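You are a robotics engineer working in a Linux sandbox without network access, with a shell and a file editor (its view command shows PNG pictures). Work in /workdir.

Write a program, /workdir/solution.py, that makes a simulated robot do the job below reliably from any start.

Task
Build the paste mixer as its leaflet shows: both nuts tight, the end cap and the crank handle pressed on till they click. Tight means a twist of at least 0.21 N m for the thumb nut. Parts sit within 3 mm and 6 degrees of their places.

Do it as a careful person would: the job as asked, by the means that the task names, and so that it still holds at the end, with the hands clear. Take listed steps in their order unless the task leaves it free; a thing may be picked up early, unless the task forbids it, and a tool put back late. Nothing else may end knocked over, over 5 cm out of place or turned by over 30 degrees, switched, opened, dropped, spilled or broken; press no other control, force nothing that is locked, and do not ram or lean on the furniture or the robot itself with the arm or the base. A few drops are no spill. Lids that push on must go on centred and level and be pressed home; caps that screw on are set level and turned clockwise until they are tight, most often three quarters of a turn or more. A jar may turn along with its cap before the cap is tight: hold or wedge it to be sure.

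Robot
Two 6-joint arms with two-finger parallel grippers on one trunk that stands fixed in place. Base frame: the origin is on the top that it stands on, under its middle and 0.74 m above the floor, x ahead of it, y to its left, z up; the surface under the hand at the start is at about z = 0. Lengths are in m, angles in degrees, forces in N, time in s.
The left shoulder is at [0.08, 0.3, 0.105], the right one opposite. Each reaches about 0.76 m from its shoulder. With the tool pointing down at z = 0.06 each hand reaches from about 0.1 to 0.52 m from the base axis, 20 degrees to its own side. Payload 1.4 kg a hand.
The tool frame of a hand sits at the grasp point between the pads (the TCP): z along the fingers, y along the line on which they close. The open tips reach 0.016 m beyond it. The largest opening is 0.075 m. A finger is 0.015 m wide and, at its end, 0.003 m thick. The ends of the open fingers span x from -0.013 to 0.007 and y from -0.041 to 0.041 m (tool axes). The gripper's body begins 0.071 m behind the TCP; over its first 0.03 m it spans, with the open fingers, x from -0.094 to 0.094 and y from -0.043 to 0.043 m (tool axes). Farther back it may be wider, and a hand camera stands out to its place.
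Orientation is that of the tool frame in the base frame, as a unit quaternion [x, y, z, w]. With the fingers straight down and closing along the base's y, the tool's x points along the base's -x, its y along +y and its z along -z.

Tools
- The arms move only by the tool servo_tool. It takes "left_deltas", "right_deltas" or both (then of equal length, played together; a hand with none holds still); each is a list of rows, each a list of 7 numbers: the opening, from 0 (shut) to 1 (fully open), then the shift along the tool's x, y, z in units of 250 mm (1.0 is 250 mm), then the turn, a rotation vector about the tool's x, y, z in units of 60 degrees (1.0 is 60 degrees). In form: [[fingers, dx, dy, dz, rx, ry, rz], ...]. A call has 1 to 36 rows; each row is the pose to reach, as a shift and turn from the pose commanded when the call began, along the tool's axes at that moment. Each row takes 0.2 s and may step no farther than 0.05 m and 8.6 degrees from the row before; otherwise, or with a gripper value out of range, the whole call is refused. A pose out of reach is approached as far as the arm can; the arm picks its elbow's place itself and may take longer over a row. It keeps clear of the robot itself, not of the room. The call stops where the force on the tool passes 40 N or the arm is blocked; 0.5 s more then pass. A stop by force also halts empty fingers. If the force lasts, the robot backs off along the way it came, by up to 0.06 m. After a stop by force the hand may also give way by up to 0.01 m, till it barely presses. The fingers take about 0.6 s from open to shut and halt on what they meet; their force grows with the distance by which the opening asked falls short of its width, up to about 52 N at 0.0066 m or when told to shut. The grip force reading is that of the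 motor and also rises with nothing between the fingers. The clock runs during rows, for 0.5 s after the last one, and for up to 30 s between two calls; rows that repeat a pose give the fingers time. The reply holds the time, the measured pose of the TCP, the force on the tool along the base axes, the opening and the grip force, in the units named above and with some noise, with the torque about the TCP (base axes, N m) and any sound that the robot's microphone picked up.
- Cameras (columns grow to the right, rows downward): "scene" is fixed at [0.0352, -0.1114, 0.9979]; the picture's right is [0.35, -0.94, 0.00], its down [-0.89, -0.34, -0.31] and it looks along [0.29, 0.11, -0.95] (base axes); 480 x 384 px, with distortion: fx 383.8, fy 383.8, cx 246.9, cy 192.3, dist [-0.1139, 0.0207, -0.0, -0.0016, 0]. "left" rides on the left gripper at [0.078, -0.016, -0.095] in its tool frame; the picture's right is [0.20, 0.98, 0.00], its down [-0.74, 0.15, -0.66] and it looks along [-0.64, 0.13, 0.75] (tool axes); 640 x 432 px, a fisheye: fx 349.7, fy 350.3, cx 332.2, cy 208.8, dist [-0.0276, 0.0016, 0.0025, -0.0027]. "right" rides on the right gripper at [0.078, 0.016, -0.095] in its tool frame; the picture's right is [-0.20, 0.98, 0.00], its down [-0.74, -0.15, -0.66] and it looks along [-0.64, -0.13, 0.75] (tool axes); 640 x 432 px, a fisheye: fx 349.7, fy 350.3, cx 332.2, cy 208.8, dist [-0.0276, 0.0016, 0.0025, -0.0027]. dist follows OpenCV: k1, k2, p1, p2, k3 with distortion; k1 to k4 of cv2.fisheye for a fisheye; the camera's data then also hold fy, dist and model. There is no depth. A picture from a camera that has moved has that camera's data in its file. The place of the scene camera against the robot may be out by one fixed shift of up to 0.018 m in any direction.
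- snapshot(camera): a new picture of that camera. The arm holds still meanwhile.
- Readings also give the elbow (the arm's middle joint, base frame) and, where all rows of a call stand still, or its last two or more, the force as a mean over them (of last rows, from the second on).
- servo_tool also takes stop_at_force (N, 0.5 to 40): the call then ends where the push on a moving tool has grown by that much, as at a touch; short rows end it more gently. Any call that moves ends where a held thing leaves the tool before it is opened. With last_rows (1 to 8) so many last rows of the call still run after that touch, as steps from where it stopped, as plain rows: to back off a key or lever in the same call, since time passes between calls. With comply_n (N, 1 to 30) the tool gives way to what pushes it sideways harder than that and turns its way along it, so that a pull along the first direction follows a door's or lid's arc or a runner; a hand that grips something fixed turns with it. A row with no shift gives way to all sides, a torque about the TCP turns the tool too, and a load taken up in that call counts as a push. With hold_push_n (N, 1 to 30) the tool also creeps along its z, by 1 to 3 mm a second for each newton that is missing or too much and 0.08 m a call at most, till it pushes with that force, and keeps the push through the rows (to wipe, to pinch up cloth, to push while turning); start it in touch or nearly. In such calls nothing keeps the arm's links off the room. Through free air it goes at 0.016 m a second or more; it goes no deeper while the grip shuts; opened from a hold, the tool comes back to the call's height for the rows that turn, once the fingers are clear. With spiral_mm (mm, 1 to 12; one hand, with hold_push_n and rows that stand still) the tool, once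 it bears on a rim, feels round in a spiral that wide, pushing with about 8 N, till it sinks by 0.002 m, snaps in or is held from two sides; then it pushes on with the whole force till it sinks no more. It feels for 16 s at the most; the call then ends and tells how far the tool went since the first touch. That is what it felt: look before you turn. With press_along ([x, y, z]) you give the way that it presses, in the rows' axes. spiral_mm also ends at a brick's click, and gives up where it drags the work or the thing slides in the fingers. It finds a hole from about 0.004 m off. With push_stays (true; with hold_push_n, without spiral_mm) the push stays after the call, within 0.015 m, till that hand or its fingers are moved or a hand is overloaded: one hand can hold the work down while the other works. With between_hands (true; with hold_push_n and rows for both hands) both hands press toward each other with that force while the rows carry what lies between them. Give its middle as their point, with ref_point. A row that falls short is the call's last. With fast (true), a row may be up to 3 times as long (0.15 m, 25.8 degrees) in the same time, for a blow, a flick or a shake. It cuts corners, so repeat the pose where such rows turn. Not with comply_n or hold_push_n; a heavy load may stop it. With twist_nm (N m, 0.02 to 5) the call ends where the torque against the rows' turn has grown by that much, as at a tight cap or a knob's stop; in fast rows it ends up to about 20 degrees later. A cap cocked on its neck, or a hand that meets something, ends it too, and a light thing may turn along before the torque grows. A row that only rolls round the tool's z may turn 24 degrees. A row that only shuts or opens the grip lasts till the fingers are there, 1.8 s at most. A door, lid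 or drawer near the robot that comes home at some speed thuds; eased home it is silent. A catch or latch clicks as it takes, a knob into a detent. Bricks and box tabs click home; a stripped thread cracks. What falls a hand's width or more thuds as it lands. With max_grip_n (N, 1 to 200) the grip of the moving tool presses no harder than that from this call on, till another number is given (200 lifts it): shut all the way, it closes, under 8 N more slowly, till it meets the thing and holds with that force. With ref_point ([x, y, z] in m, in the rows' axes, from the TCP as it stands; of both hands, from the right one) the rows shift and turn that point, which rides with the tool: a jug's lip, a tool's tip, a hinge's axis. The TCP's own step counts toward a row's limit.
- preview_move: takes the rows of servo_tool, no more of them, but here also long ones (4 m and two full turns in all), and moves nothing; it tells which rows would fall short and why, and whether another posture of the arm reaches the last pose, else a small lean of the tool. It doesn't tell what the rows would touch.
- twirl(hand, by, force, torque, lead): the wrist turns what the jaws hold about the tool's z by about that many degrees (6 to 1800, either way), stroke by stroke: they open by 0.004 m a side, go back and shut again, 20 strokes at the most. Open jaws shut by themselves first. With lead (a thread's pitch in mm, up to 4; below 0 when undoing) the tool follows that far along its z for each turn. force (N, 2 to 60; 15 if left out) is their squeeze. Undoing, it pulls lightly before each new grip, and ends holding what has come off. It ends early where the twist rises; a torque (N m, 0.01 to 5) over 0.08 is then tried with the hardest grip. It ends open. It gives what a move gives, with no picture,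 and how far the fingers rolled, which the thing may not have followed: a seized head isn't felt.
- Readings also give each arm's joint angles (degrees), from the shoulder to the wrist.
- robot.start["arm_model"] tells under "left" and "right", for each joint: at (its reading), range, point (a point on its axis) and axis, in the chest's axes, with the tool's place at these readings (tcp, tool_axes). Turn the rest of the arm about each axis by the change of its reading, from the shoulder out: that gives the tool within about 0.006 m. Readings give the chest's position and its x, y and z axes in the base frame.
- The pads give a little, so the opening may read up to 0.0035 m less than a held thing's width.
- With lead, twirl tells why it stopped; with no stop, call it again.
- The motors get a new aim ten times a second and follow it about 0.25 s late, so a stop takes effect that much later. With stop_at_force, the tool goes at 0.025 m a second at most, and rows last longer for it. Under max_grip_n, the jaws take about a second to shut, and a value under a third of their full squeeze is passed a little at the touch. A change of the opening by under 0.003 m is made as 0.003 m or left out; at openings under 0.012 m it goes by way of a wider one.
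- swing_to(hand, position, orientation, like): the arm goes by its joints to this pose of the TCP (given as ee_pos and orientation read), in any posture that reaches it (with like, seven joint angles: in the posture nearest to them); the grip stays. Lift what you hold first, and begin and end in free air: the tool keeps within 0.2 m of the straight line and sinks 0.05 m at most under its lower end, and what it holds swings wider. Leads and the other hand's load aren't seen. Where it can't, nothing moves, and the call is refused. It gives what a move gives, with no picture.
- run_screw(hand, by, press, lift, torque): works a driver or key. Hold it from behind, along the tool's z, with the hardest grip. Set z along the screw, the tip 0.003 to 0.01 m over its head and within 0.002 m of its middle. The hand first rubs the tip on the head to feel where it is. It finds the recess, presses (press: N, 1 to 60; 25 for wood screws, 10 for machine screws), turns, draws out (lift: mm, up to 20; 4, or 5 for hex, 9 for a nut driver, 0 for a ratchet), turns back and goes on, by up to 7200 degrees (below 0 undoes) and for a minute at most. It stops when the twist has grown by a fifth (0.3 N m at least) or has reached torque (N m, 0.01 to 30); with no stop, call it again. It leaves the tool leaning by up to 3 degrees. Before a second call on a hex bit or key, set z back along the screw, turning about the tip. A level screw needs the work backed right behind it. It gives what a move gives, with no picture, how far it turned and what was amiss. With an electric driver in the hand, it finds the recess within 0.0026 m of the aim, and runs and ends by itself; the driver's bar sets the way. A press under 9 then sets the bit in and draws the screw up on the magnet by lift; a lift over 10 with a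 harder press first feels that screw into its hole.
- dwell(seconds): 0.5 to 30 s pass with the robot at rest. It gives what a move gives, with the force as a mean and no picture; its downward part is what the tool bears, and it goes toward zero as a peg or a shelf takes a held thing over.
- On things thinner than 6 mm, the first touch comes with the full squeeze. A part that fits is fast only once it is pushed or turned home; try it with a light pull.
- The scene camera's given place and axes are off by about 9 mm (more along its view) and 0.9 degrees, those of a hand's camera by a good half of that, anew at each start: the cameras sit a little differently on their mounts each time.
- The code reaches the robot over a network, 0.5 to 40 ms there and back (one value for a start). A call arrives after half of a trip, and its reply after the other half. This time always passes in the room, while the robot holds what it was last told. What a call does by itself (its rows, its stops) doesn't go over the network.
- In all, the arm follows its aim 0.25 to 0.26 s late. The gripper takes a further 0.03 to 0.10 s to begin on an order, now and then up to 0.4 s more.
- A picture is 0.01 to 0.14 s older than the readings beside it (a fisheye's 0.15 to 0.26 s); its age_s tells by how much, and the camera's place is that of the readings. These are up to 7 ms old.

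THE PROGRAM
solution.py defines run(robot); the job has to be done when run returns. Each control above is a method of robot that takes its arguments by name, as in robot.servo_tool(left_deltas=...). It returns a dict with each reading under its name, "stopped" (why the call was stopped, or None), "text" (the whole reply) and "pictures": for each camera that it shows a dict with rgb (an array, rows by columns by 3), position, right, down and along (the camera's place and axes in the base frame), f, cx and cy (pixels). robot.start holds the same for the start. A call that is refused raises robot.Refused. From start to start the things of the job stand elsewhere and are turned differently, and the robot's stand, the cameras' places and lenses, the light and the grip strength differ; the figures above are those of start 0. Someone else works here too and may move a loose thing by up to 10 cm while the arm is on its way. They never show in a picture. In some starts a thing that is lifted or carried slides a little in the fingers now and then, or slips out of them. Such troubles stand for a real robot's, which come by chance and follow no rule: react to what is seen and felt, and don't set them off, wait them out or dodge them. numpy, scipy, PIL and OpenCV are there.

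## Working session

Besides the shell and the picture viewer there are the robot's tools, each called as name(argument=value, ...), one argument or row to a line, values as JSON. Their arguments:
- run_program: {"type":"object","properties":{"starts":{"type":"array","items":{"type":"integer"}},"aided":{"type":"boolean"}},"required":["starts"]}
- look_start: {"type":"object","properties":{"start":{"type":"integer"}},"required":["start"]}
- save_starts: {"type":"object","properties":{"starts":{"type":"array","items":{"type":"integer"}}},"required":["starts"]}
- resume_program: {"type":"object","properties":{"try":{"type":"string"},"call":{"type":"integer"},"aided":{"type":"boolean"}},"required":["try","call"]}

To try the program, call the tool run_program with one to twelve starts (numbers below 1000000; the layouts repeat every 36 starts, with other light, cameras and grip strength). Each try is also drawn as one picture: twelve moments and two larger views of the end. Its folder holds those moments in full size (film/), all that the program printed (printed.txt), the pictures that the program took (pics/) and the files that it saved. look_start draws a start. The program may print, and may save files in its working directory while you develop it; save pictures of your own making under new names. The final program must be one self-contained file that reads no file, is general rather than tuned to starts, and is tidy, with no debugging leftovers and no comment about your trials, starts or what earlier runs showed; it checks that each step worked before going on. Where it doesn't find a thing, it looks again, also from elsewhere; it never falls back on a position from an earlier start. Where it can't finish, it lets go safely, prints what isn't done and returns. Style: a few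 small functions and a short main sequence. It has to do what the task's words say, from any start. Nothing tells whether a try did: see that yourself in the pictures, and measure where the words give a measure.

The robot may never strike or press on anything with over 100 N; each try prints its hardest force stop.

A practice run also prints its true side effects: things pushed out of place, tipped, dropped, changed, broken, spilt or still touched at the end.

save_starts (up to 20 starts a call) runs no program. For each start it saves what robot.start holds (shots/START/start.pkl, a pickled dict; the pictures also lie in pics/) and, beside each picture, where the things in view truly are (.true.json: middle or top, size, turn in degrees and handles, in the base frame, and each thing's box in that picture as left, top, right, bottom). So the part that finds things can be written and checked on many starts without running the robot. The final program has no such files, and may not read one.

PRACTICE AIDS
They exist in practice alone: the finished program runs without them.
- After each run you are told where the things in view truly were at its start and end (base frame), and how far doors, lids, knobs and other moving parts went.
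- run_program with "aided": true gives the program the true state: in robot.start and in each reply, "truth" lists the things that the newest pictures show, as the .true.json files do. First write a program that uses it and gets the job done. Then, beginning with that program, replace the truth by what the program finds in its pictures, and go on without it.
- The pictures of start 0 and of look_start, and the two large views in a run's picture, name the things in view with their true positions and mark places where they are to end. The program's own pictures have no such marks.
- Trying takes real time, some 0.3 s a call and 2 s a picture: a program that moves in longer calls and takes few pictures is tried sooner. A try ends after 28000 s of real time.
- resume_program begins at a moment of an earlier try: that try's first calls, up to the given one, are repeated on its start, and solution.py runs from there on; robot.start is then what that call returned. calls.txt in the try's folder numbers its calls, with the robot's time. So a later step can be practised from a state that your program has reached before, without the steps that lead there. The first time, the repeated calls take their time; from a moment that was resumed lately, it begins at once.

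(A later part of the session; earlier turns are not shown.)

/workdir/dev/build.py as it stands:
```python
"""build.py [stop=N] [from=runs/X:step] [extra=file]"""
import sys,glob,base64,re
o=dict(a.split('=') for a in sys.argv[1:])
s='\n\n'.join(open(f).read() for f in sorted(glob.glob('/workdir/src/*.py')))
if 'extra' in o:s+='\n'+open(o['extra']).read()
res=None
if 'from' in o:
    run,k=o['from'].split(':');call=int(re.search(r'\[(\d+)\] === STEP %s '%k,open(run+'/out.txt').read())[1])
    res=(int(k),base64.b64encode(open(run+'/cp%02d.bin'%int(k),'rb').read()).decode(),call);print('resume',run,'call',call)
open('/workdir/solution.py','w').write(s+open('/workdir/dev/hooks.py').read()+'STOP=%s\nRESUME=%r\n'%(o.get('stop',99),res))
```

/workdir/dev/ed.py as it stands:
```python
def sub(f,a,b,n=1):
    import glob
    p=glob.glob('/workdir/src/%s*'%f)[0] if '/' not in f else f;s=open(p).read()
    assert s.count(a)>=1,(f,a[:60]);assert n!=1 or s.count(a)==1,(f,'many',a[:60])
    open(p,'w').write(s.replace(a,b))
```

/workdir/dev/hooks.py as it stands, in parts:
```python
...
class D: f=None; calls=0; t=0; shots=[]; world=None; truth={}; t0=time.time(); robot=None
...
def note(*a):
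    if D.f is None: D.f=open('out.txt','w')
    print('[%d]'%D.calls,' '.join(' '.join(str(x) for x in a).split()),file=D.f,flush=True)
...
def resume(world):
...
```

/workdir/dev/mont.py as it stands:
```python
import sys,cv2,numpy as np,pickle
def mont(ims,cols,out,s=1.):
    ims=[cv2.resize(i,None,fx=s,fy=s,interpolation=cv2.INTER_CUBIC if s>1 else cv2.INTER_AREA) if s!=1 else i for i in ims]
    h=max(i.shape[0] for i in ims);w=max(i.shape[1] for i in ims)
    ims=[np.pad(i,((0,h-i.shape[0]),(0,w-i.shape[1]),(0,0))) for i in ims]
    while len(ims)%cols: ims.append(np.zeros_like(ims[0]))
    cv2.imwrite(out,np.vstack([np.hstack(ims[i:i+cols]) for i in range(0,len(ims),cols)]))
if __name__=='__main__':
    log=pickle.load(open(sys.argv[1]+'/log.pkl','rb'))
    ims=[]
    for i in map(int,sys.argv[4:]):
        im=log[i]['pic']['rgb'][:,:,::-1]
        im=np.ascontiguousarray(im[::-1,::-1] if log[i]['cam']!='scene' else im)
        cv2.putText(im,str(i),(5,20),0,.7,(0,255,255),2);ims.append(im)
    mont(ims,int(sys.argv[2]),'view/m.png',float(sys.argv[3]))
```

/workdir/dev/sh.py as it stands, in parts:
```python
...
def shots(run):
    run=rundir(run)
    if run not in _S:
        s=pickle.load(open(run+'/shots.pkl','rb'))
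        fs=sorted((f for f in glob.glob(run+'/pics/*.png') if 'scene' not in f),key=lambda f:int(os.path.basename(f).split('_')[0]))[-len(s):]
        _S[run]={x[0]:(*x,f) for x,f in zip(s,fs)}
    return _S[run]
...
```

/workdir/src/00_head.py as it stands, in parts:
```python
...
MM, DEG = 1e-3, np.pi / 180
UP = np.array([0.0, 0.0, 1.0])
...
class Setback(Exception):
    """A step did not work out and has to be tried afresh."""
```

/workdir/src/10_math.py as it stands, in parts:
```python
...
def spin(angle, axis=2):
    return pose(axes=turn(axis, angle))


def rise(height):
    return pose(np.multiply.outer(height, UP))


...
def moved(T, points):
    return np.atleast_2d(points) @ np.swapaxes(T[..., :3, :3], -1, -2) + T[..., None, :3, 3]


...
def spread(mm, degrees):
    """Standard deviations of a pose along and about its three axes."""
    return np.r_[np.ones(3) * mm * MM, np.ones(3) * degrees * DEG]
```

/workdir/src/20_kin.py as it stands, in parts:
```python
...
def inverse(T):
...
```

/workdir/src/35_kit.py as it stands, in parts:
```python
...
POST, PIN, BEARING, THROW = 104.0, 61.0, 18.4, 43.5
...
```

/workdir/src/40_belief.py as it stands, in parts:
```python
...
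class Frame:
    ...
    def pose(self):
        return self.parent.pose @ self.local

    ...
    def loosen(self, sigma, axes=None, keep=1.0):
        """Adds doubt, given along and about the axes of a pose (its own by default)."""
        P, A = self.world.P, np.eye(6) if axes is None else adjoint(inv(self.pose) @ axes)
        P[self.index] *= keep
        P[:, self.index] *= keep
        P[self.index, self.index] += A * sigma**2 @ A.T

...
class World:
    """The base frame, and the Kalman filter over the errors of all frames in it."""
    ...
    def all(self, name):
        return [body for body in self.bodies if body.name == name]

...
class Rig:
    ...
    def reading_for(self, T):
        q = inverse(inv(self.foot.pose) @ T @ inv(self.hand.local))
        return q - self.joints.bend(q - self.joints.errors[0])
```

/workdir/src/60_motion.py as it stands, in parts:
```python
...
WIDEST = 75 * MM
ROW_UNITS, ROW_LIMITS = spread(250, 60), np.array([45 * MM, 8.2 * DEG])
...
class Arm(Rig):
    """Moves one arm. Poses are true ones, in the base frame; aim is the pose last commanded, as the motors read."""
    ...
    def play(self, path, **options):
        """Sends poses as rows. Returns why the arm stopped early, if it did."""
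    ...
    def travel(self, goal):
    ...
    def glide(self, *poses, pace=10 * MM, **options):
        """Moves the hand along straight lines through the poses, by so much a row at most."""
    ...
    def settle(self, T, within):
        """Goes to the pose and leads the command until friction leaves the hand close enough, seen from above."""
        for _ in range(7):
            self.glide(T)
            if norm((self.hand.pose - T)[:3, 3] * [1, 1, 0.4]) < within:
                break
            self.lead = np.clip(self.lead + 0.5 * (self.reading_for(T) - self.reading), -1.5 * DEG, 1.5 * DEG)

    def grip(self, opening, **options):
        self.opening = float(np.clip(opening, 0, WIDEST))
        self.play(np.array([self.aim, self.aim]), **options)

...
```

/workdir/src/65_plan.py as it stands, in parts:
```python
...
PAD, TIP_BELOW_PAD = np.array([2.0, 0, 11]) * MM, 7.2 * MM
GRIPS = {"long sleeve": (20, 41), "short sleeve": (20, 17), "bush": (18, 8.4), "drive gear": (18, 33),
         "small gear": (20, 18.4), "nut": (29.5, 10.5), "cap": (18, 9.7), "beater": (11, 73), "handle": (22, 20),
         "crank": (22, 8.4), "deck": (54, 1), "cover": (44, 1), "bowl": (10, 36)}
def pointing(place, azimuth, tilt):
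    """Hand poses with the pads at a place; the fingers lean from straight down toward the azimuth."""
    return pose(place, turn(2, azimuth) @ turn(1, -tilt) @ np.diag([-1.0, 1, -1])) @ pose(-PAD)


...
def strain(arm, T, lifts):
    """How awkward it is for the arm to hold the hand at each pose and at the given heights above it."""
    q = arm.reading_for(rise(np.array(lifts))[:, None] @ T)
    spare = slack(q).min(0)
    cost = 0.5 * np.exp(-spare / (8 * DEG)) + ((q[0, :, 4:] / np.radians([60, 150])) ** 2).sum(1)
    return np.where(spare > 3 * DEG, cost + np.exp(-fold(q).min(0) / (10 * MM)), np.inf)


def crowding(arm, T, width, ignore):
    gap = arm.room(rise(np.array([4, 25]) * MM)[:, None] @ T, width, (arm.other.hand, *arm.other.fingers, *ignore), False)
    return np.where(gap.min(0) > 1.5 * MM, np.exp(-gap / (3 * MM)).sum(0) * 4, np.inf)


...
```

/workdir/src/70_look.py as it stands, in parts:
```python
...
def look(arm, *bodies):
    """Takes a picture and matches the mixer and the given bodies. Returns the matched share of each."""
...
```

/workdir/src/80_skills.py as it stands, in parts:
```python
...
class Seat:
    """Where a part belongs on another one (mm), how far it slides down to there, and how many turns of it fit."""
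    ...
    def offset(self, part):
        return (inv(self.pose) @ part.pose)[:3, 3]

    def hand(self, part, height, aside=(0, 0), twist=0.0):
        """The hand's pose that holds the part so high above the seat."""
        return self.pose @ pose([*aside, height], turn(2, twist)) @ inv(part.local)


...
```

```bash
cd /workdir && cat $(ls -d runs/* | tail -1)/out.txt | cut -c1-170
```

```text
[345] === STEP 6 beater t 0 real 0 cpu 1
[345] plan beater right cost 2.3 2 tilt 64
[357] gripped beater width 6.9 off [-1. 0.6 0.3] | err [ 0.8 -3.7 -0.1] tilt 83/83 dyaw -0
[359] held 0.94 [-0. 0.3 -0.4 -0. -0.4 -0.1] w 6.9 | err [ 0.6 -3. 0. ] tilt 83/83 dyaw -3
[362] held 0.82 [ 0.1 0. -0.1 -0.1 -0.1 -0. ] w 6.9 | err [-2. 0.5 -1.8] tilt 0/1 dyaw -0
[368] held 0.78 [ 0. 0. -0.1 -0. -0.1 -0. ] w 6.9 | err [-1.6 0.9 -1. ] tilt 0/0 dyaw 0
[380] sunk [ 1.6 -0.8 -0.1] twist 0 [-0.1, 0.5, 0.5] | err [-1.2 1.3 -1.5] tilt 0/0 dyaw 0
[384] FITTED beater 0.92 [ 1. -0.3 -0.7 0.3 -0.5 -0.2] | err [-0.9 0.6 -2.1] tilt 1/0 dyaw 0
[384] === STEP 7 drive gear t 387 real 47 cpu 2
[384] plan drive gear right cost 0.9 2 tilt 20
[395] square [0.4300000071525574, 0.5299999713897705, 0.27000001072883606, 0.3799999952316284] | err [ 4.9 -0.8 -0.5] tilt 0/0 dyaw -23
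[396] gripped drive gear width 17.0 off [-0.3 1.1 -0.7] | err [ 4.9 -0.8 -0.5] tilt 0/0 dyaw 0
[398] held 0.83 [ 0.3 0.1 -0.5 -0. 0.1 -0. ] w 17.0 | err [ 4.4 -0.9 0.5] tilt 1/0 dyaw 0
[401] held 0.80 [ 0.3 0.1 -0.3 0. -0.1 0.1] w 17.0 | err [-0.3 0.8 -0.1] tilt 0/0 dyaw -1
[406] held 0.85 [ 0.2 -0. -0.3 -0.1 -0.1 0. ] w 17.0 | err [0.2 0.7 0.3] tilt 0/0 dyaw -1
[411] sunk [-1.2 -0.2 -0.7] twist 0 [2.1, 0.7, 2.8] | err [-0.5 0.9 -0.7] tilt 0/0 dyaw -1
[415] FITTED drive gear 0.93 [-0.8 -0.1 -1. -0.1 0.3 0.3] | err [-0.1 0.4 -0.9] tilt 0/0 dyaw -0
[415] === STEP 8 small gear t 421 real 87 cpu 5
[415] plan small gear right cost 0.9 2 tilt 20
[423] square [0.6600000262260437, 0.47999998927116394, 0.5099999904632568] | err [ 2.5 0.5 -0.5] tilt 0/0 dyaw -0
[424] gripped small gear width 18.9 off [ 0.2 -0.2 -1.5] | err [ 1.5 0.5 -0.5] tilt 0/0 dyaw -0
[426] held 0.59 [-0. -0.4 -0.2 0.2 -0.4 0.1] w 18.9 | err [ 1.9 1. -0. ] tilt 0/1 dyaw -1
[429] held 0.72 [ 0.1 0.1 -0.3 -0.3 -0.3 -0.1] w 18.9 | err [-0.9 -0. -0.5] tilt 1/1 dyaw -0
[434] held 0.77 [ 0.1 0.1 -0.2 -0.1 -0.1 -0. ] w 18.9 | err [-0.8 -0.4 -0.1] tilt 0/1 dyaw -0
[438] sunk [ 0.3 -1.1 -0.5] twist 0 [3.9, 3.7, 6.9] | err [-0.2 0.2 -0.5] tilt 1/0 dyaw 0
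[442] FITTED small gear 0.87 [-0. -0.6 -0.2 -0.2 -0.1 0.2] | err [ 0.3 0.1 -0.2] tilt 0/0 dyaw 0
[442] === STEP 9 small gear t 448 real 126 cpu 7
[535] locate small gear [0.0, 0.0, 0.0, 0.0, 0.0, 0.0]
[535] SETBACK the small gear is nowhere to be seen
[627] locate small gear [0.0, 0.0, 0.0, 0.0, 0.72, 0.73, 0.75, 0.0]
[627] plan small gear right cost 3.5 2 tilt 40
[637] square [0.7699999809265137, 0.6200000047683716, 0.6200000047683716] | err [-1.6 1.5 -0.4] tilt 0/0 dyaw 0
[638] gripped small gear width 18.9 off [-4. -3. -1.9] | err [-0.6 -2.5 -3.4] tilt 0/1 dyaw -1
[640] held 0.05 [-0. 0. -0. -0. -0. -0.] w 18.9 | err [-2.5 -3.6 -1.9] tilt 0/1 dyaw -2
[643] jolt small gear 0.33 -> 0.54
[643] held 0.54 [-1.9 -3.2 -2.7 -0.6 -1.2 -0.4] w 18.9 | err [-1.4 -0.5 0.5] tilt 2/1 dyaw -1
[648] held 0.58 [ 0. -0. -0. -0.1 -0. -0.1] w 18.9 | err [-0.3 -0.3 0.4] tilt 1/1 dyaw -1
[653] sunk [3.5 1. 9.2] twist 0 [0.7, 1.1, 2.4] | err [-0.3 0. 0.3] tilt 1/0 dyaw -1
[655] sunk [2.2 0.2 9.4] twist -0 [0.1, 1.4, 2.7] | err [0.2 0.6 0.4] tilt 2/0 dyaw -1
[660] sunk [ 3.8 -0.3 9.5] twist 4 [1.1, 1.8, 3.0] | err [0.4 1.1 0.5] tilt 1/0 dyaw -2
[668] sunk [ 2.2 1.3 -0. ] twist -4 [-0.2, 0.3, 2.2] | err [-0.7 0. 0. ] tilt 0/1 dyaw -1
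[672] FITTED small gear 0.79 [ 0.9 0.7 0. 0. -0.3 0.6] | err [-0.4 -0.4 0.1] tilt 1/0 dyaw -0
[672] === STEP 10 short sleeve t 692 real 383 cpu 15
[672] plan short sleeve left cost 0.8 2 tilt 10
[684] gripped short sleeve width 18.9 off [ 0.1 0.2 -0. ] | err [0.2 0.1 0. ] tilt 0/0
[686] held 0.79 [ 0.2 0.4 -0.1 -0.1 -0.8 0. ] w 18.9 | err [-1.1 -0.5 0.6] tilt 1/1
[689] held 0.82 [ 0.1 -0.1 -0.2 0. -0.1 0.1] w 18.9 | err [-0.9 -0.6 1.2] tilt 0/1
[693] held 0.84 [ 0.1 -0. -0.2 0. -0.1 0.1] w 18.9 | err [-1. -0.3 0.8] tilt 0/1
[708] sunk [-0.3 0.9 1. ] twist 0 [2.6, -2.1, 9.0] | err [-1. 0.1 1. ] tilt 0/1
[712] FITTED short sleeve 0.95 [-1.7 0.6 1.6 0.2 -0.5 0.2] | err [-1. -1.6 1.6] tilt 1/0
[712] === STEP 11 short sleeve t 728 real 433 cpu 16
[712] plan short sleeve right cost 1.0 2 tilt 20
[724] gripped short sleeve width 18.9 off [-0.2 -0.6 -0.4] | err [-0.3 0.5 0.1] tilt 0/0
[726] jolt short sleeve 0.66 -> 0.81
[726] held 0.81 [-1.2 -1.2 2.2 0.2 3.2 0.2] w 18.9 | err [ 1.4 3.2 -2. ] tilt 4/1
[729] jolt short sleeve 0.59 -> 0.83
[729] held 0.83 [ 2.5 0.5 -3.9 -0.1 -4. 0.1] w 18.9 | err [ 0.2 -0.5 0.7] tilt 4/3
[733] held 0.81 [ 0.2 0. -0.2 -0. -0.1 0. ] w 18.9 | err [ 1.2 -0.8 1.1] tilt 0/1
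[742] sunk [-0.9 0. 1.2] twist 0 [2.7, 1.0, 6.1] | err [ 0.9 -0.5 1.2] tilt 0/1
[746] FITTED short sleeve 0.93 [-2. -0.7 2. 0. -0.6 -0.4] | err [ 2.2 -0.5 2. ] tilt 1/0
[746] === STEP 12 cover t 760 real 483 cpu 17
[746] plan cover left cost 1.4 2 tilt 20
[759] gripped cover width 43.5 off [0. 0.3 0.1] | err [ 0.8 -0. 0.5] tilt 1/0 dyaw -1
[761] held 0.79 [-0. 0.2 -0.3 0.8 -0. -0.3] w 43.5 | err [ 0.6 -0.2 1.2] tilt 0/1 dyaw -1
[764] held 0.73 [ 0.1 -0. -0.1 0.1 0. -0.1] w 43.5 | err [ 0.1 -1.2 0.4] tilt 1/2 dyaw 0
[769] held 0.73 [ 0.1 -0. -0.1 0.1 0. -0. ] w 43.5 | err [-0. 0.1 0.6] tilt 0/1 dyaw 0
[778] sunk [0.4 0.4 0.8] twist 0 [1.7, -1.6, 3.3] | err [ 0.4 -0.6 0.3] tilt 1/0 dyaw -0
[782] FITTED cover 0.90 [-0.5 0.3 1.4 0.9 0.3 -0. ] | err [-0.5 -0.7 0.9] tilt 1/0 dyaw -0
[782] === STEP 13 nut t 796 real 539 cpu 18
[782] plan nut left cost 1.3 2 tilt 30
[795] gripped nut width 28.8 off [-0.7 0.2 -0.7] | err [ 0.9 -0.4 0.1] tilt 0/0
[797] held 0.96 [-1. 0.4 -0.9 -0.1 -0.8 0.1] w 28.8 | err [ 0.8 -0.1 1.5] tilt 0/1
[800] held 0.93 [ 0. -0. -0.1 0. -0.1 -0. ] w 28.8 | err [-0.9 0. 0.9] tilt 1/2
[805] held 0.92 [ 0. -0. -0.1 -0. 0. 0. ] w 28.8 | err [-1. -0. 1.4] tilt 0/1
[809] sunk [0.1 0.8 8.1] twist 0 [1.3, -1.6, 6.7] | err [-0.8 -0.4 1.1] tilt 0/0
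[813] FITTED nut 1.00 [-0.1 1.1 8.6 -0.3 -0.5 -0.1] | err [-0.9 -0.7 1.6] tilt 1/0
[813] === STEP 14 nut t 820 real 579 cpu 18
[813] END t 820 real 579 cpu 18
```

```bash
cd /workdir && cat >> src/65_plan.py <<'E'


def plan_stroke(nut, seat):
    """The arm and the hand poses, about the upright nut, of the best clockwise stroke."""
    plans = []
    for arm in nut.world.arms:
        for tilt in range(0, 51, 5):
            held = pointing(11.5 * MM * UP, np.radians(np.arange(360, -360, -8)), tilt * DEG)
            cost = strain(arm, seat.pose @ held, [0, 35 * MM]) + crowding(arm, seat.pose @ held, 46 * MM, [nut]) / 4
            cost[1:][np.abs(np.diff(arm.reading_for(seat.pose @ held)[:, 5])) > 1] = np.inf
            for count in range(4, 20):
                means = np.lib.stride_tricks.sliding_window_view(cost, count).mean(1)
                plans.append((means.min() + (tilt / 30) ** 2 + 30 / count, arm, held[means.argmin():][:count]))
    cost, arm, held = min(plans, key=lambda plan: plan[0])
    note("stroke", arm.side, "cost %.1f" % cost, "tilt", round(np.arccos(-held[0, 2, 2]) / DEG), "degrees", 8 * len(held) - 8)  #DEV
    if not np.isfinite(cost):
        raise Setback("no hand can turn the nut")
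    return arm, held
E
cat > /tmp/x.py <<'E'
def tr(n):
    c=[t for t in D.truth if t['name']=='thumb nut' and t['centre'][2]>.1]
    return [(t['centre'][2],t['yaw'],t['tilt']) for t in c],[t['yaw'] for t in D.truth if t['name']=='mixer base']
def run(robot):
    world=World();[Arm(world,robot,s) for s in('left','right')];resume(world)
    nut=next(n for n in world.all('nut') if n.fitted);seat=Seat(world.all('base')[0],-POST,113,18)
    arm,held=plan_stroke(nut,seat);arm.opening=44*MM
    arm.travel(arm.reading_for(seat.pose@rise(35*MM)@held[0]));stops=0
    for k in range(14):
        h=seat.offset(nut)[2];arm.settle(seat.pose@rise(h)@held[0],1.2*MM)
        nut.loosen(spread([.2,.2,1],0));look(arm,nut);h=seat.offset(nut)[2]
        arm.grip(0,max_grip_n=20);note('stroke',k,'h %.1f'%(h/MM),arm.width,arm.reply[arm.side+'_grip_force'],tr(nut))
        for part in np.array_split(np.arange(1,len(held)),3):
            st=arm.glide(*[seat.pose@rise(h-i*8/360*2*MM)@held[i] for i in part],twist_nm=.3)
            note('   ',(inverse(arm.aim)-arm.reading)[3:]/DEG,arm.reply[arm.side+'_force'],arm.reply[arm.side+'_moment'],tr(nut))
            if st:stops+=1;note(arm.reply['text'][:600]);break
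        arm.grip(44*MM)
        if stops:
            arm.glide(rise(30*MM)@arm.hand.pose);arm.travel(arm.reading_for(seat.pose@rise(35*MM)@held[0]))
        else:arm.glide(*(seat.pose@rise(h)@held[part[-1]::-1]))
        if stops>1:break
E
python3 dev/build.py from=runs/016_start8:14 extra=/tmp/x.py
```

```text
resume runs/016_start8 call 813
```

resume_program(
  try="016_start8",
  call=813,
  aided=true,
)

```text
start 8: the program ran to its end; ended at 1012 s after 116 calls; force stops 0; side effects: none; picture: runs/017_start8/film.png
truly, at the start (base frame, m): mixer base middle [0.355, 0.03, 0.066], turned -90.0 degrees; mixer bowl middle [0.224, 0.305, 0.024], turned 85.0 degrees; gear deck middle [0.39, 0.315, 0.025], turned -93.0 degrees; gear cover middle [0.471, 0.31, 0.015], turned -93.0 degrees; long sleeve middle [0.46, 0.154, 0.028], turned -96.0 degrees; short sleeve middle [0.218, 0.095, 0.015], turned -10.0 degrees; beater middle [0.372, -0.212, 0.013], turned 158.0 degrees; small gear middle [0.329, -0.364, 0.01], turned 64.0 degrees; long sleeve middle [0.232, -0.036, 0.028], turned 10.0 degrees; short sleeve middle [0.362, -0.298, 0.015], turned 57.0 degrees; beater middle [0.117, -0.129, 0.013], turned 93.0 degrees; small gear middle [0.561, -0.223, 0.01], turned 59.0 degrees; bush middle [0.223, 0.199, 0.004], turned -11.0 degrees; drive gear middle [0.214, -0.406, 0.035], turned -122.0 degrees; crank arm middle [0.166, -0.053, 0.015], turned 8.0 degrees; thumb nut middle [0.496, -0.005, 0.007], turned -20.0 degrees
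truly, at the end (base frame, m): mixer base middle [0.355, 0.03, 0.066], turned -90.0 degrees; mixer bowl middle [0.356, 0.027, 0.04], turned -52.0 degrees; gear deck middle [0.355, 0.03, 0.085], turned -90.0 degrees; gear cover middle [0.356, 0.03, 0.111], turned -90.0 degrees; long sleeve middle [0.355, 0.134, 0.044], turned -96.0 degrees; short sleeve middle [0.355, 0.134, 0.093], turned -24.0 degrees; beater middle [0.355, 0.049, 0.064], turned 134.0 degrees; small gear middle [0.356, 0.012, 0.096], turned 131.0 degrees; long sleeve middle [0.355, -0.074, 0.044], turned -19.0 degrees; short sleeve middle [0.355, -0.074, 0.093], turned 118.0 degrees; beater middle [0.355, 0.012, 0.064], turned 133.0 degrees; small gear middle [0.355, 0.049, 0.096], turned 42.0 degrees; drive gear middle [0.356, -0.031, 0.121], turned 0.0 degrees; crank arm middle [0.166, -0.053, 0.015], turned 8.0 degrees; thumb nut middle [0.355, 0.134, 0.121], turned -80.0 degrees; thumb nut middle [0.099, -0.076, 0.007], turned 81.0 degrees
```

```bash
cd /workdir && cat $(ls -d runs/* | tail -1)/out.txt | cut -c1-670
```

```text
[813] stroke left cost 2.2 tilt 15 degrees 136
[819] stroke 0 h 7.9 0.0294 16.2 ([(0.127, 11.0, 0)], [-90.0])
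[820] [0.1 0.4 0.5] [2.3, -1.2, 1.2] [-0.05, 0.04, 0.06] ([(0.127, -36.0, 0)], [-90.0])
[821] [0.3 0.5 0.4] [4.9, -1.2, 2.1] [-0.06, 0.19, 0.08] ([(0.127, -84.0, 0)], [-90.0])
[822] [0.7 0.2 0.3] [-5.8, 1.0, 0.5] [0.03, 0.0, 0.08] ([(0.127, -124.0, 0)], [-90.0])
[827] stroke 1 h 7.3 0.0292 16.4 ([(0.127, -124.0, 0)], [-90.0])
[828] [0.1 0.3 0.5] [-3.8, 2.1, -0.5] [-0.04, -0.02, 0.08] ([(0.127, -172.0, 0)], [-90.0])
[829] [0.5 0.2 0.3] [-4.6, 2.4, 0.5] [0.0, -0.13, 0.1] ([(0.127, 140.0, 0)], [-90.0])
[830] [0.7 0.4 0.5] [-4.0, 2.2, -1.6] [0.01, 0.13, 0.05] ([(0.126, 101.0, 0)], [-90.0])
[836] stroke 2 h 7.0 0.0294 15.9 ([(0.126, 101.0, 0)], [-90.0])
[837] [-0.4 0.2 0.1] [1.1, -0.1, 0.5] [0.0, 0.01, 0.09] ([(0.126, 53.0, 0)], [-90.0])
[838] [0.4 0.6 0.6] [-3.5, 1.3, -0.3] [0.0, -0.03, 0.09] ([(0.126, 6.0, 0)], [-90.0])
[839] [0.4 0.7 0.6] [4.7, -1.4, 3.5] [0.1, -0.07, 0.08] ([(0.126, -34.0, 0)], [-90.0])
[844] stroke 3 h 6.5 0.0292 16.3 ([(0.126, -34.0, 0)], [-90.0])
[845] [-0. 0.3 0.2] [3.0, -1.9, 3.1] [0.1, 0.04, -0.02] ([(0.126, -81.0, 0)], [-90.0])
[846] [-0.1 0.7 0.4] [0.0, -1.4, 1.5] [0.04, 0.0, 0.1] ([(0.126, -129.0, 0)], [-90.0])
[847] [0.3 0.5 0.3] [-6.6, 2.5, 0.9] [0.01, -0.28, 0.11] ([(0.126, -169.0, 0)], [-90.0])
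[852] stroke 4 h 6.0 0.0292 16.2 ([(0.126, -169.0, 0)], [-90.0])
[853] [-0.6 0.2 0.1] [0.1, 0.7, -0.1] [0.0, 0.01, 0.09] ([(0.125, 143.0, 0)], [-90.0])
[854] [0.1 0.3 0.1] [-3.3, 1.7, 1.0] [0.04, -0.17, 0.1] ([(0.125, 96.0, 0)], [-90.0])
[855] [0.4 0.1 0.1] [-1.3, 0.5, -0.1] [0.05, 0.11, 0.06] ([(0.125, 56.0, 0)], [-90.0])
[860] stroke 5 h 5.8 0.0292 16.3 ([(0.125, 56.0, 0)], [-90.0])
[861] [-0.5 0.4 0.5] [1.2, -1.5, 2.2] [0.04, 0.05, 0.05] ([(0.125, 8.0, 0)], [-90.0])
[862] [0.1 0.5 0.4] [0.8, -0.4, 2.1] [0.03, -0.06, 0.12] ([(0.125, -39.0, 0)], [-90.0])
[863] [0.1 0.5 0.5] [-6.0, 3.4, -0.2] [-0.08, -0.21, 0.02] ([(0.125, -79.0, 0)], [-90.0])
[868] stroke 6 h 5.2 0.0292 16.6 ([(0.125, -79.0, 0)], [-90.0])
[869] [-0.5 0.2 0.5] [0.3, -0.2, -0.1] [0.04, 0.02, 0.06] ([(0.124, -127.0, 0)], [-90.0])
[870] [0. 0.5 0.4] [-5.0, 1.7, -0.4] [0.07, -0.13, 0.09] ([(0.124, -174.0, 0)], [-90.0])
[871] [0.3 0.5 0.8] [-0.6, 0.0, 1.8] [0.07, -0.09, 0.08] ([(0.124, 146.0, 0)], [-90.0])
[876] stroke 7 h 4.9 0.0292 16.4 ([(0.124, 146.0, 0)], [-90.0])
[877] [0. 0.4 0.4] [0.8, -0.5, 0.2] [-0.05, 0.01, 0.12] ([(0.124, 99.0, 0)], [-90.0])
[878] [0.3 0.5 0.5] [1.6, -1.3, 1.2] [0.01, -0.04, 0.09] ([(0.124, 51.0, 0)], [-90.0])
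[879] [0.2 0.4 0.6] [-3.6, 1.8, 0.7] [0.0, -0.17, 0.06] ([(0.124, 11.0, 0)], [-90.0])
[884] stroke 8 h 4.5 0.0292 16.0 ([(0.124, 11.0, 0)], [-90.0])
[885] [-0.4 0.3 0.2] [-1.5, -0.3, -0.4] [0.16, -0.01, 0.08] ([(0.123, -37.0, 0)], [-90.0])
[886] [0.2 0.5 0. ] [-2.4, 1.3, 0.0] [0.07, -0.03, 0.1] ([(0.123, -84.0, 0)], [-90.0])
[887] [0.1 0.5 0.3] [-2.7, 2.6, -0.3] [-0.01, -0.15, 0.07] ([(0.123, -124.0, 0)], [-90.0])
[892] stroke 9 h 3.9 0.0292 16.2 ([(0.123, -124.0, 0)], [-90.0])
[893] [-0.1 0.6 0.7] [2.9, -2.1, 2.2] [0.12, 0.05, 0.06] ([(0.123, -171.0, 0)], [-90.0])
[894] [0.2 0.6 0.5] [1.7, 0.2, 1.8] [0.04, 0.04, 0.08] ([(0.123, 141.0, 0)], [-90.0])
[895] [-0. 0.3 0. ] [-4.9, 1.4, 0.6] [0.0, -0.2, 0.09] ([(0.123, 100.0, 0)], [-90.0])
[900] stroke 10 h 3.5 0.0292 16.2 ([(0.123, 100.0, 0)], [-90.0])
[901] [-0.5 0.4 0.6] [0.4, -1.6, 0.8] [0.02, 0.02, 0.08] ([(0.123, 53.0, 0)], [-90.0])
[902] [0.1 0.5 0.5] [-3.7, 2.1, 0.3] [0.08, -0.16, 0.1] ([(0.122, 5.0, 0)], [-90.0])
[903] [0.3 0.4 0.1] [-5.6, 2.5, 0.3] [0.09, -0.13, 0.09] ([(0.122, -35.0, 0)], [-90.0])
[908] stroke 11 h 3.1 0.029 16.4 ([(0.122, -35.0, 0)], [-90.0])
[909] [0.3 0.2 0.2] [-3.5, 2.2, 0.3] [0.0, 0.0, 0.11] ([(0.122, -82.0, 0)], [-90.0])
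[910] [-0.1 0.6 0.4] [3.3, -2.8, 1.9] [0.07, -0.04, 0.08] ([(0.122, -130.0, 0)], [-90.0])
[911] [0.5 0.6 0.6] [3.8, -1.4, 2.9] [0.03, 0.06, 0.13] ([(0.122, -169.0, 0)], [-90.0])
[916] stroke 12 h 2.5 0.0292 16.2 ([(0.122, -169.0, 0)], [-90.0])
[917] [-0.5 0.3 0.3] [3.3, 0.0, 2.9] [-0.14, 0.06, 0.05] ([(0.122, 143.0, 0)], [-90.0])
[918] [0.2 0.4 0.2] [-0.5, 0.6, 2.6] [-0.02, 0.02, 0.07] ([(0.121, 95.0, 0)], [-90.0])
[919] [0.3 0.5 0.3] [-3.2, 0.9, -0.2] [0.03, -0.17, 0.07] ([(0.121, 56.0, 0)], [-90.0])
[924] stroke 13 h 2.3 0.029 15.8 ([(0.121, 55.0, 0)], [-90.0])
[925] [0.1 0.5 0.4] [-4.1, 2.4, 0.6] [-0.11, -0.06, 0.08] ([(0.121, 8.0, 0)], [-90.0])
[926] [0.2 0.4 0.4] [-6.5, 2.0, 0.2] [0.08, -0.21, 0.06] ([(0.121, -40.0, 0)], [-90.0])
[927] [0.1 0.5 0.3] [-5.0, 2.0, -0.3] [0.0, -0.24, 0.1] ([(0.121, -80.0, 0)], [-90.0])
[929] END t 1012 real 557 cpu 4
```

```bash
cd /workdir; ls -l --time-style=full-iso runs/006*/log.pkl runs/01[67]*/out.txt | awk '{print $7,$9}' | sort | cut -c1-8,19-; python3 - <<'E'
import sys;sys.path.insert(0,'/workdir/dev')
from ed import sub
sub('60','''    def glide(self, *poses, pace=10 * MM, **options):
        """Moves the hand along straight lines through the poses, by so much a row at most."""
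        path = [self.aim]
''','''    def glide(self, *poses, opening=None, pace=10 * MM, **options):
        """Sets the fingers, then moves the hand along straight lines through the poses, by so much a row at most."""
        path = [self.aim]
        if opening is not None:
            path, self.opening = 2 * path, min(opening, WIDEST)
''')
sub('60','''norm(twist[3:]) / ROW_LIMITS[1])) + 1''','''norm(twist[3:]) / ROW_LIMITS[1] / (3 if options.get("fast") else 1))) + 1''')
sub('60','''    def grip(self, opening, **options):
        self.opening = float(np.clip(opening, 0, WIDEST))
        self.play(np.array([self.aim, self.aim]), **options)

''','')
sub('70','arm.grip(opening * MM)','arm.glide(opening=opening * MM)')
sub('80','arm.grip(0)','arm.glide(opening=0)')
sub('80','''    arm.grip(GRIPS[part.name][0] * MM + 7 * MM)
''','')
sub('80','''@ arm.hand.pose)


def set_down''','''@ arm.hand.pose, opening=(GRIPS[part.name][0] + 7) * MM, pace=15 * MM)


def set_down''')
sub('65','np.arange(360, -360, -8)','np.arange(360, -360, -10)')
sub('65','range(4, 20)','range(5, 22, 2)')
sub('65','30 / count, arm, held[means.argmin():][:count]','50 / count, arm, held[means.argmin():][:count:2]')
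sub('65','8 * len(held) - 8','20 * len(held) - 20')
E
cat > /tmp/x.py <<'E'
def tr(n):
    c=[t for t in D.truth if t['name']=='thumb nut' and t['centre'][2]>.1]
    return [(t['centre'][2],t['yaw']) for t in c],[t['yaw'] for t in D.truth if t['name']=='mixer base'],'t %.0f real %.0f'%(D.t,time.time()-D.t0)
def run(robot):
    world=World();[Arm(world,robot,s) for s in('left','right')];resume(world)
    nut=next(n for n in world.all('nut') if n.fitted);seat=Seat(world.all('base')[0],-POST,113,18)
    arm,held=plan_stroke(nut,seat);arm.opening=44*MM
    rep=lambda s:note(s,(inverse(arm.aim)-arm.reading)[3:]/DEG,arm.reply[arm.side+'_force'],arm.reply[arm.side+'_moment'][2],arm.reply[arm.side+'_grip_force'],moved(inv(seat.pose)@arm.hand.pose,PAD)[0]/MM,tr(nut))
    arm.travel(arm.reading_for(seat.pose@rise(35*MM)@held[0]));h=seat.offset(nut)[2]
    arm.settle(seat.pose@rise(h)@held[0],1.2*MM)
    for k in range(16):
        st=arm.glide(*seat.pose@rise(h)@held[1:],opening=0,max_grip_n=15,twist_nm=.25,fast=True);rep('fwd')
        if st:note(arm.reply['text'][:500]);break
        h=max(h-.6*MM,MM)
        arm.glide(*seat.pose@rise(h)@held[-2::-1],opening=44*MM,fast=True)
    for grip,tw in((15,None),(25,.3),(25,None),(35,None),(52,None)):
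        arm.glide(rise(25*MM)@arm.hand.pose,opening=44*MM);arm.travel(arm.reading_for(seat.pose@rise(25*MM)@held[4]))
        arm.settle(seat.pose@rise(h)@held[4],1.2*MM);arm.glide(opening=0,max_grip_n=grip);rep('grip %d'%grip)
        for a in (4,8,12,20):
            st=arm.glide(*[seat.pose@rise(h)@spin(-b*DEG)@held[4] for b in(a-2,a)],**(dict(twist_nm=tw) if tw else {}));rep('  %d'%a)
            if st:break
E
python3 dev/build.py from=runs/016_start8:14 extra=/tmp/x.py
```

```text
01:07:14 runs/006_start1/log.pkl
01:07:24 runs/006_start13/log.pkl
01:07:26 runs/006_start6/log.pkl
01:07:29 runs/006_start23/log.pkl
01:07:35 runs/006_start3/log.pkl
01:07:38 runs/006_start7/log.pkl
01:07:41 runs/006_start0/log.pkl
01:07:43 runs/006_start18/log.pkl
01:07:51 runs/006_start10/log.pkl
01:07:52 runs/006_start5/log.pkl
01:07:54 runs/006_start8/log.pkl
01:07:59 runs/006_start11/log.pkl
03:18:33 runs/016_start8/out.txt
03:51:58 runs/017_start8/out.txt
resume runs/016_start8 call 813
```

resume_program(
  try="016_start8",
  call=813,
  aided=true,
)

```text
start 8: the program ran to its end; ended at 971 s after 84 calls; force stops 0; side effects: mx nut0 is still touched; picture: runs/018_start8/film.png
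truly, at the start (base frame, m): mixer base middle [0.355, 0.03, 0.066], turned -90.0 degrees; mixer bowl middle [0.224, 0.305, 0.024], turned 85.0 degrees; gear deck middle [0.39, 0.315, 0.025], turned -93.0 degrees; gear cover middle [0.471, 0.31, 0.015], turned -93.0 degrees; long sleeve middle [0.46, 0.154, 0.028], turned -96.0 degrees; short sleeve middle [0.218, 0.095, 0.015], turned -10.0 degrees; beater middle [0.372, -0.212, 0.013], turned 158.0 degrees; small gear middle [0.329, -0.364, 0.01], turned 64.0 degrees; long sleeve middle [0.232, -0.036, 0.028], turned 10.0 degrees; short sleeve middle [0.362, -0.298, 0.015], turned 57.0 degrees; beater middle [0.117, -0.129, 0.013], turned 93.0 degrees; small gear middle [0.561, -0.223, 0.01], turned 59.0 degrees; bush middle [0.223, 0.199, 0.004], turned -11.0 degrees; drive gear middle [0.214, -0.406, 0.035], turned -122.0 degrees; crank arm middle [0.166, -0.053, 0.015], turned 8.0 degrees; thumb nut middle [0.496, -0.005, 0.007], turned -20.0 degrees
truly, at the end (base frame, m): mixer base middle [0.355, 0.03, 0.066], turned -90.0 degrees; mixer bowl middle [0.356, 0.027, 0.04], turned -52.0 degrees; gear deck middle [0.355, 0.03, 0.085], turned -90.0 degrees; gear cover middle [0.355, 0.03, 0.11], turned -90.0 degrees; long sleeve middle [0.355, 0.134, 0.044], turned -96.0 degrees; short sleeve middle [0.355, 0.134, 0.093], turned -24.0 degrees; beater middle [0.355, 0.049, 0.064], turned 134.0 degrees; small gear middle [0.356, 0.012, 0.095], turned 131.0 degrees; long sleeve middle [0.355, -0.074, 0.044], turned -19.0 degrees; short sleeve middle [0.354, -0.074, 0.093], turned 118.0 degrees; beater middle [0.355, 0.012, 0.064], turned 133.0 degrees; small gear middle [0.355, 0.049, 0.095], turned 42.0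 degrees; drive gear middle [0.355, -0.031, 0.12], turned 0.0 degrees; crank arm middle [0.166, -0.053, 0.015], turned 8.0 degrees; thumb nut middle [0.355, 0.134, 0.12], turned -14.0 degrees; thumb nut middle [0.099, -0.076, 0.007], turned 81.0 degrees
```

```bash
cd /workdir; cat $(ls -d runs/* | tail -1)/out.txt | cut -c1-570
```

```text
[813] stroke left cost 4.1 tilt 20 degrees 140
[818] fwd [0.6 0.5 0.4] [2.5, -0.7, -0.4] 0.1 13.8 [-1.5 0.1 19.8] ([(0.127, -128.0)], [-90.0], 't 829 real 16')
[820] fwd [1. 0.5 0.7] [-3.5, 1.1, 0.0] 0.07 12.6 [-0.1 -0.1 19.9] ([(0.126, 93.0)], [-90.0], 't 835 real 30')
[822] fwd [0.4 0.6 0.2] [2.1, -0.5, 0.7] 0.1 14.2 [ 0.2 -0.4 19. ] ([(0.126, -48.0)], [-90.0], 't 840 real 43')
[824] fwd [0.4 0.5 0.6] [3.7, -2.2, 2.3] 0.09 13.8 [ 0.7 -0.8 18.8] ([(0.125, 173.0)], [-90.0], 't 846 real 58')
[826] fwd [0.6 0.5 0.5] [-4.9, 1.2, -0.7] 0.11 12.4 [-1.9 0.2 17.5] ([(0.125, 34.0)], [-90.0], 't 852 real 72')
[828] fwd [0.3 0.7 0.3] [-5.4, 1.1, 0.0] 0.06 14.3 [-1.8 0.3 17.5] ([(0.124, -105.0)], [-90.0], 't 857 real 88')
[830] fwd [0.5 0.3 0.2] [-5.1, 2.2, -0.2] 0.07 12.8 [ 0.5 -0.6 16.6] ([(0.124, 115.0)], [-90.0], 't 863 real 103')
[832] fwd [-0.1 0.6 0. ] [-5.0, 2.2, -0.1] 0.1 11.8 [-0.5 -0. 16.4] ([(0.124, -24.0)], [-90.0], 't 869 real 117')
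[834] fwd [0.3 0.3 0.3] [2.5, -1.3, 1.7] 0.09 14.1 [-0.5 0.1 15.4] ([(0.123, -164.0)], [-90.0], 't 874 real 131')
[836] fwd [1. 0.4 0.6] [-3.0, 1.4, 0.4] 0.09 13.1 [-1.1 -0.2 14.6] ([(0.123, 57.0)], [-90.0], 't 880 real 144')
[838] fwd [ 0.5 -0. 0.1] [-7.1, 2.0, 0.2] 0.08 12.0 [ 0.1 0. 14.5] ([(0.122, -83.0)], [-90.0], 't 886 real 160')
[840] fwd [0.2 0.2 0.4] [-3.6, 1.6, 0.1] 0.1 14.2 [-0.4 -0.2 14.1] ([(0.122, 137.0)], [-90.0], 't 891 real 174')
[842] fwd [0.3 0.6 0.3] [-3.7, 1.8, -0.2] 0.07 13.2 [-1.1 0.2 13.3] ([(0.121, -2.0)], [-90.0], 't 896 real 189')
[844] fwd [0.1 0.4 0.2] [-2.5, 0.5, 0.1] 0.05 13.1 [-0.1 -0.2 12.9] ([(0.121, -142.0)], [-90.0], 't 902 real 204')
[846] fwd [0.6 0.4 0.4] [-3.2, 1.2, -0.1] 0.11 13.5 [-0.3 -0.2 13.1] ([(0.12, 78.0)], [-90.0], 't 908 real 219')
[848] fwd [0. 0.4 1. ] [-0.8, -0.5, -0.3] 0.22 14.6 [-1.5 -0.1 13.4] ([(0.12, -2.0)], [-90.0], 't 914 real 238')
[854] grip 15 [-0. 0.2 0.1] [1.6, 0.1, 2.4] 0.01 13.7 [-0.5 -1.2 12.2] ([(0.12, -2.0)], [-90.0], 't 924 real 249')
[855] 4 [0. 0.5 1.4] [1.0, -0.5, 1.5] 0.15 13.4 [-1.3 -0.8 12.2] ([(0.12, -2.0)], [-90.0], 't 925 real 254')
[856] 8 [-0. 0.6 1. ] [-2.2, 0.4, 0.1] 0.12 12.9 [-0.9 -1.3 12.1] ([(0.12, -2.0)], [-90.0], 't 926 real 259')
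[857] 12 [0.2 0.8 1.3] [-4.9, 1.4, -0.2] 0.23 13.6 [-0.4 -1.1 12.1] ([(0.12, -2.0)], [-90.0], 't 927 real 263')
[858] 20 [0. 0.7 1.3] [5.1, -1.6, 2.3] 0.3 14.7 [-1.4 -1.8 12.4] ([(0.12, -2.0)], [-90.0], 't 928 real 268')
[864] grip 25 [-0. -0.1 -0.1] [-2.1, 0.2, -1.0] 0.07 20.3 [-0.8 0.3 12.8] ([(0.12, -2.0)], [-90.0], 't 936 real 278')
[865] 4 [-0.1 0.6 1.6] [-5.0, 0.9, 0.7] 0.3 26.0 [-0.7 0.3 12.7] ([(0.12, -2.0)], [-90.0], 't 936 real 283')
[866] 8 [-0.1 0.7 1.7] [-2.8, 1.2, 0.6] 0.23 25.4 [-0.8 -0.2 12.7] ([(0.12, -3.0)], [-90.0], 't 937 real 287')
[867] 12 [0. 0.7 1.6] [-1.8, 0.1, 0.2] 0.23 26.1 [-0.6 0. 12.7] ([(0.12, -3.0)], [-90.0], 't 938 real 293')
[868] 20 [0.1 0.6 1.7] [-0.6, -0.1, 0.4] 0.35 26.5 [-0.8 -0. 13. ] ([(0.12, -3.0)], [-90.0], 't 939 real 298')
[874] grip 25 [-0.2 0.1 -0.3] [-0.2, -0.4, -0.1] -0.06 20.7 [-0.4 -0.2 12.3] ([(0.12, -3.0)], [-90.0], 't 946 real 307')
[875] 4 [-0.2 0.7 1.4] [-0.5, -0.4, 0.6] 0.19 20.6 [-0.3 -0.2 12.2] ([(0.12, -3.0)], [-90.0], 't 947 real 311')
[876] 8 [-0.2 0.6 1.5] [-1.7, -0.1, 1.0] 0.25 25.9 [-0.6 -0.6 12.3] ([(0.12, -3.0)], [-90.0], 't 948 real 316')
[877] 12 [-0.1 0.6 1.6] [-3.3, 0.3, -0.6] 0.25 25.6 [-0.4 -0.1 12.3] ([(0.12, -3.0)], [-90.0], 't 949 real 321')
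[878] 20 [0.2 0.8 1.8] [-5.2, 1.3, 0.6] 0.39 27.1 [-0.3 -0. 12.2] ([(0.12, -4.0)], [-90.0], 't 950 real 326')
[883] grip 35 [-0.3 0.1 0.1] [-0.7, -0.1, 0.1] 0.01 30.2 [-0.7 -0.2 12.8] ([(0.12, -4.0)], [-90.0], 't 957 real 338')
[884] 4 [-0.1 0.7 1.7] [-4.8, 0.7, -0.3] 0.35 30.6 [-1. -0.1 12.6] ([(0.12, -4.0)], [-90.0], 't 958 real 342')
[885] 8 [0. 0.5 1.9] [-3.4, 0.2, 0.1] 0.32 30.7 [-0.8 -0.2 12.7] ([(0.12, -4.0)], [-90.0], 't 959 real 347')
[886] 12 [-0.1 0.7 2. ] [0.7, -3.4, 1.4] 0.33 31.2 [-0.6 -0.9 13.1] ([(0.12, -4.0)], [-90.0], 't 960 real 353')
[887] 20 [0.2 0.4 1.9] [0.1, 0.6, -0.2] 0.31 30.9 [-1.6 -1.3 13. ] ([(0.12, -5.0)], [-90.0], 't 961 real 358')
[893] grip 52 [-0.3 -0.2 -0.2] [-1.9, 0.9, 0.4] 0.0 53.9 [-0.4 -0.3 12.7] ([(0.12, -5.0)], [-90.0], 't 967 real 367')
[894] 4 [-0. 0.6 2.1] [-4.5, 0.2, -1.0] 0.48 54.3 [-0.5 -0.2 12.7] ([(0.12, -6.0)], [-90.0], 't 968 real 372')
[895] 8 [-0.2 0.4 2.2] [-4.4, 0.1, -0.1] 0.41 54.2 [-0.6 0.1 12.7] ([(0.12, -8.0)], [-90.0], 't 969 real 377')
[896] 12 [0.2 0.8 2.8] [-2.1, 0.2, 0.9] 0.45 54.1 [-0.2 -0.3 12.7] ([(0.12, -10.0)], [-90.0], 't 970 real 382')
[897] 20 [0.5 0.9 3.3] [-3.6, 1.5, 0.5] 0.49 54.2 [-0.4 -1.1 12.5] ([(0.12, -14.0)], [-90.0], 't 971 real 387')
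[897] END t 971 real 387 cpu 2
```

```bash
cd /workdir
python3 - <<'E'
import pickle,glob,json
seen={}
for f in glob.glob('/workdir/runs/006_start*/log.pkl')[:5]+glob.glob('/workdir/runs/005*/log.pkl'):
    for l in pickle.load(open(f,'rb')):
        for t in l.get('truth') or []: seen.setdefault(t['name'],{})[(tuple(t.get('size',())),tuple(t.get('centre',())))]=1
for f in glob.glob('/workdir/shots/*/pics/*.true.json'):
    j=json.load(open(f))
    for t in (j['things'] if isinstance(j,dict) else j): seen.setdefault(t['name'],{})[(tuple(t.get('size',())),tuple(t.get('centre',())))]=1
for k,v in seen.items():print(k,set(a for a,b in v),list(v)[0][1])
E
cat > /tmp/a.py <<'E'
import sys;sys.path.insert(0,'/workdir/dev')
from sh import *
print([c for c in shots('016') if 620<c<645 or 395<c<445])
E
python3 /tmp/a.py; python3 dev/sh.py 016 3 320 630 637 415
```

```text
mixer base {(0.25, 0.128, 0.131)} (0.31, 0.037, 0.066)
mixer bowl {(0.114, 0.112, 0.048)} (0.202, 0.34, 0.024)
gear deck {(0.234, 0.054, 0.026)} (0.414, 0.304, 0.025)
gear cover {(0.234, 0.044, 0.005)} (0.496, 0.303, 0.015)
long sleeve {(0.02, 0.02, 0.056)} (0.285, 0.222, 0.028)
short sleeve {(0.02, 0.02, 0.03)} (0.163, -0.038, 0.015)
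beater {(0.03, 0.03, 0.08)} (0.329, -0.194, 0.013)
small gear {(0.041, 0.041, 0.019)} (0.137, -0.161, 0.01)
bush {(0.018, 0.018, 0.008)} (0.305, -0.344, 0.004)
drive gear {(0.053, 0.053, 0.069)} (0.251, -0.263, 0.035)
crank arm {(0.066, 0.022, 0.03)} (0.545, -0.198, 0.015)
thumb nut {(0.03, 0.03, 0.014)} (0.32, -0.14, 0.007)
crank handle {(0.022, 0.022, 0.03)} (0.446, -0.19, 0.011)
end cap {(0.018, 0.018, 0.014)} (0.381, -0.328, 0.007)
[398, 401, 406, 415, 418, 420, 423, 426, 429, 434, 442, 623, 626, 630, 632, 637, 640, 643]
```

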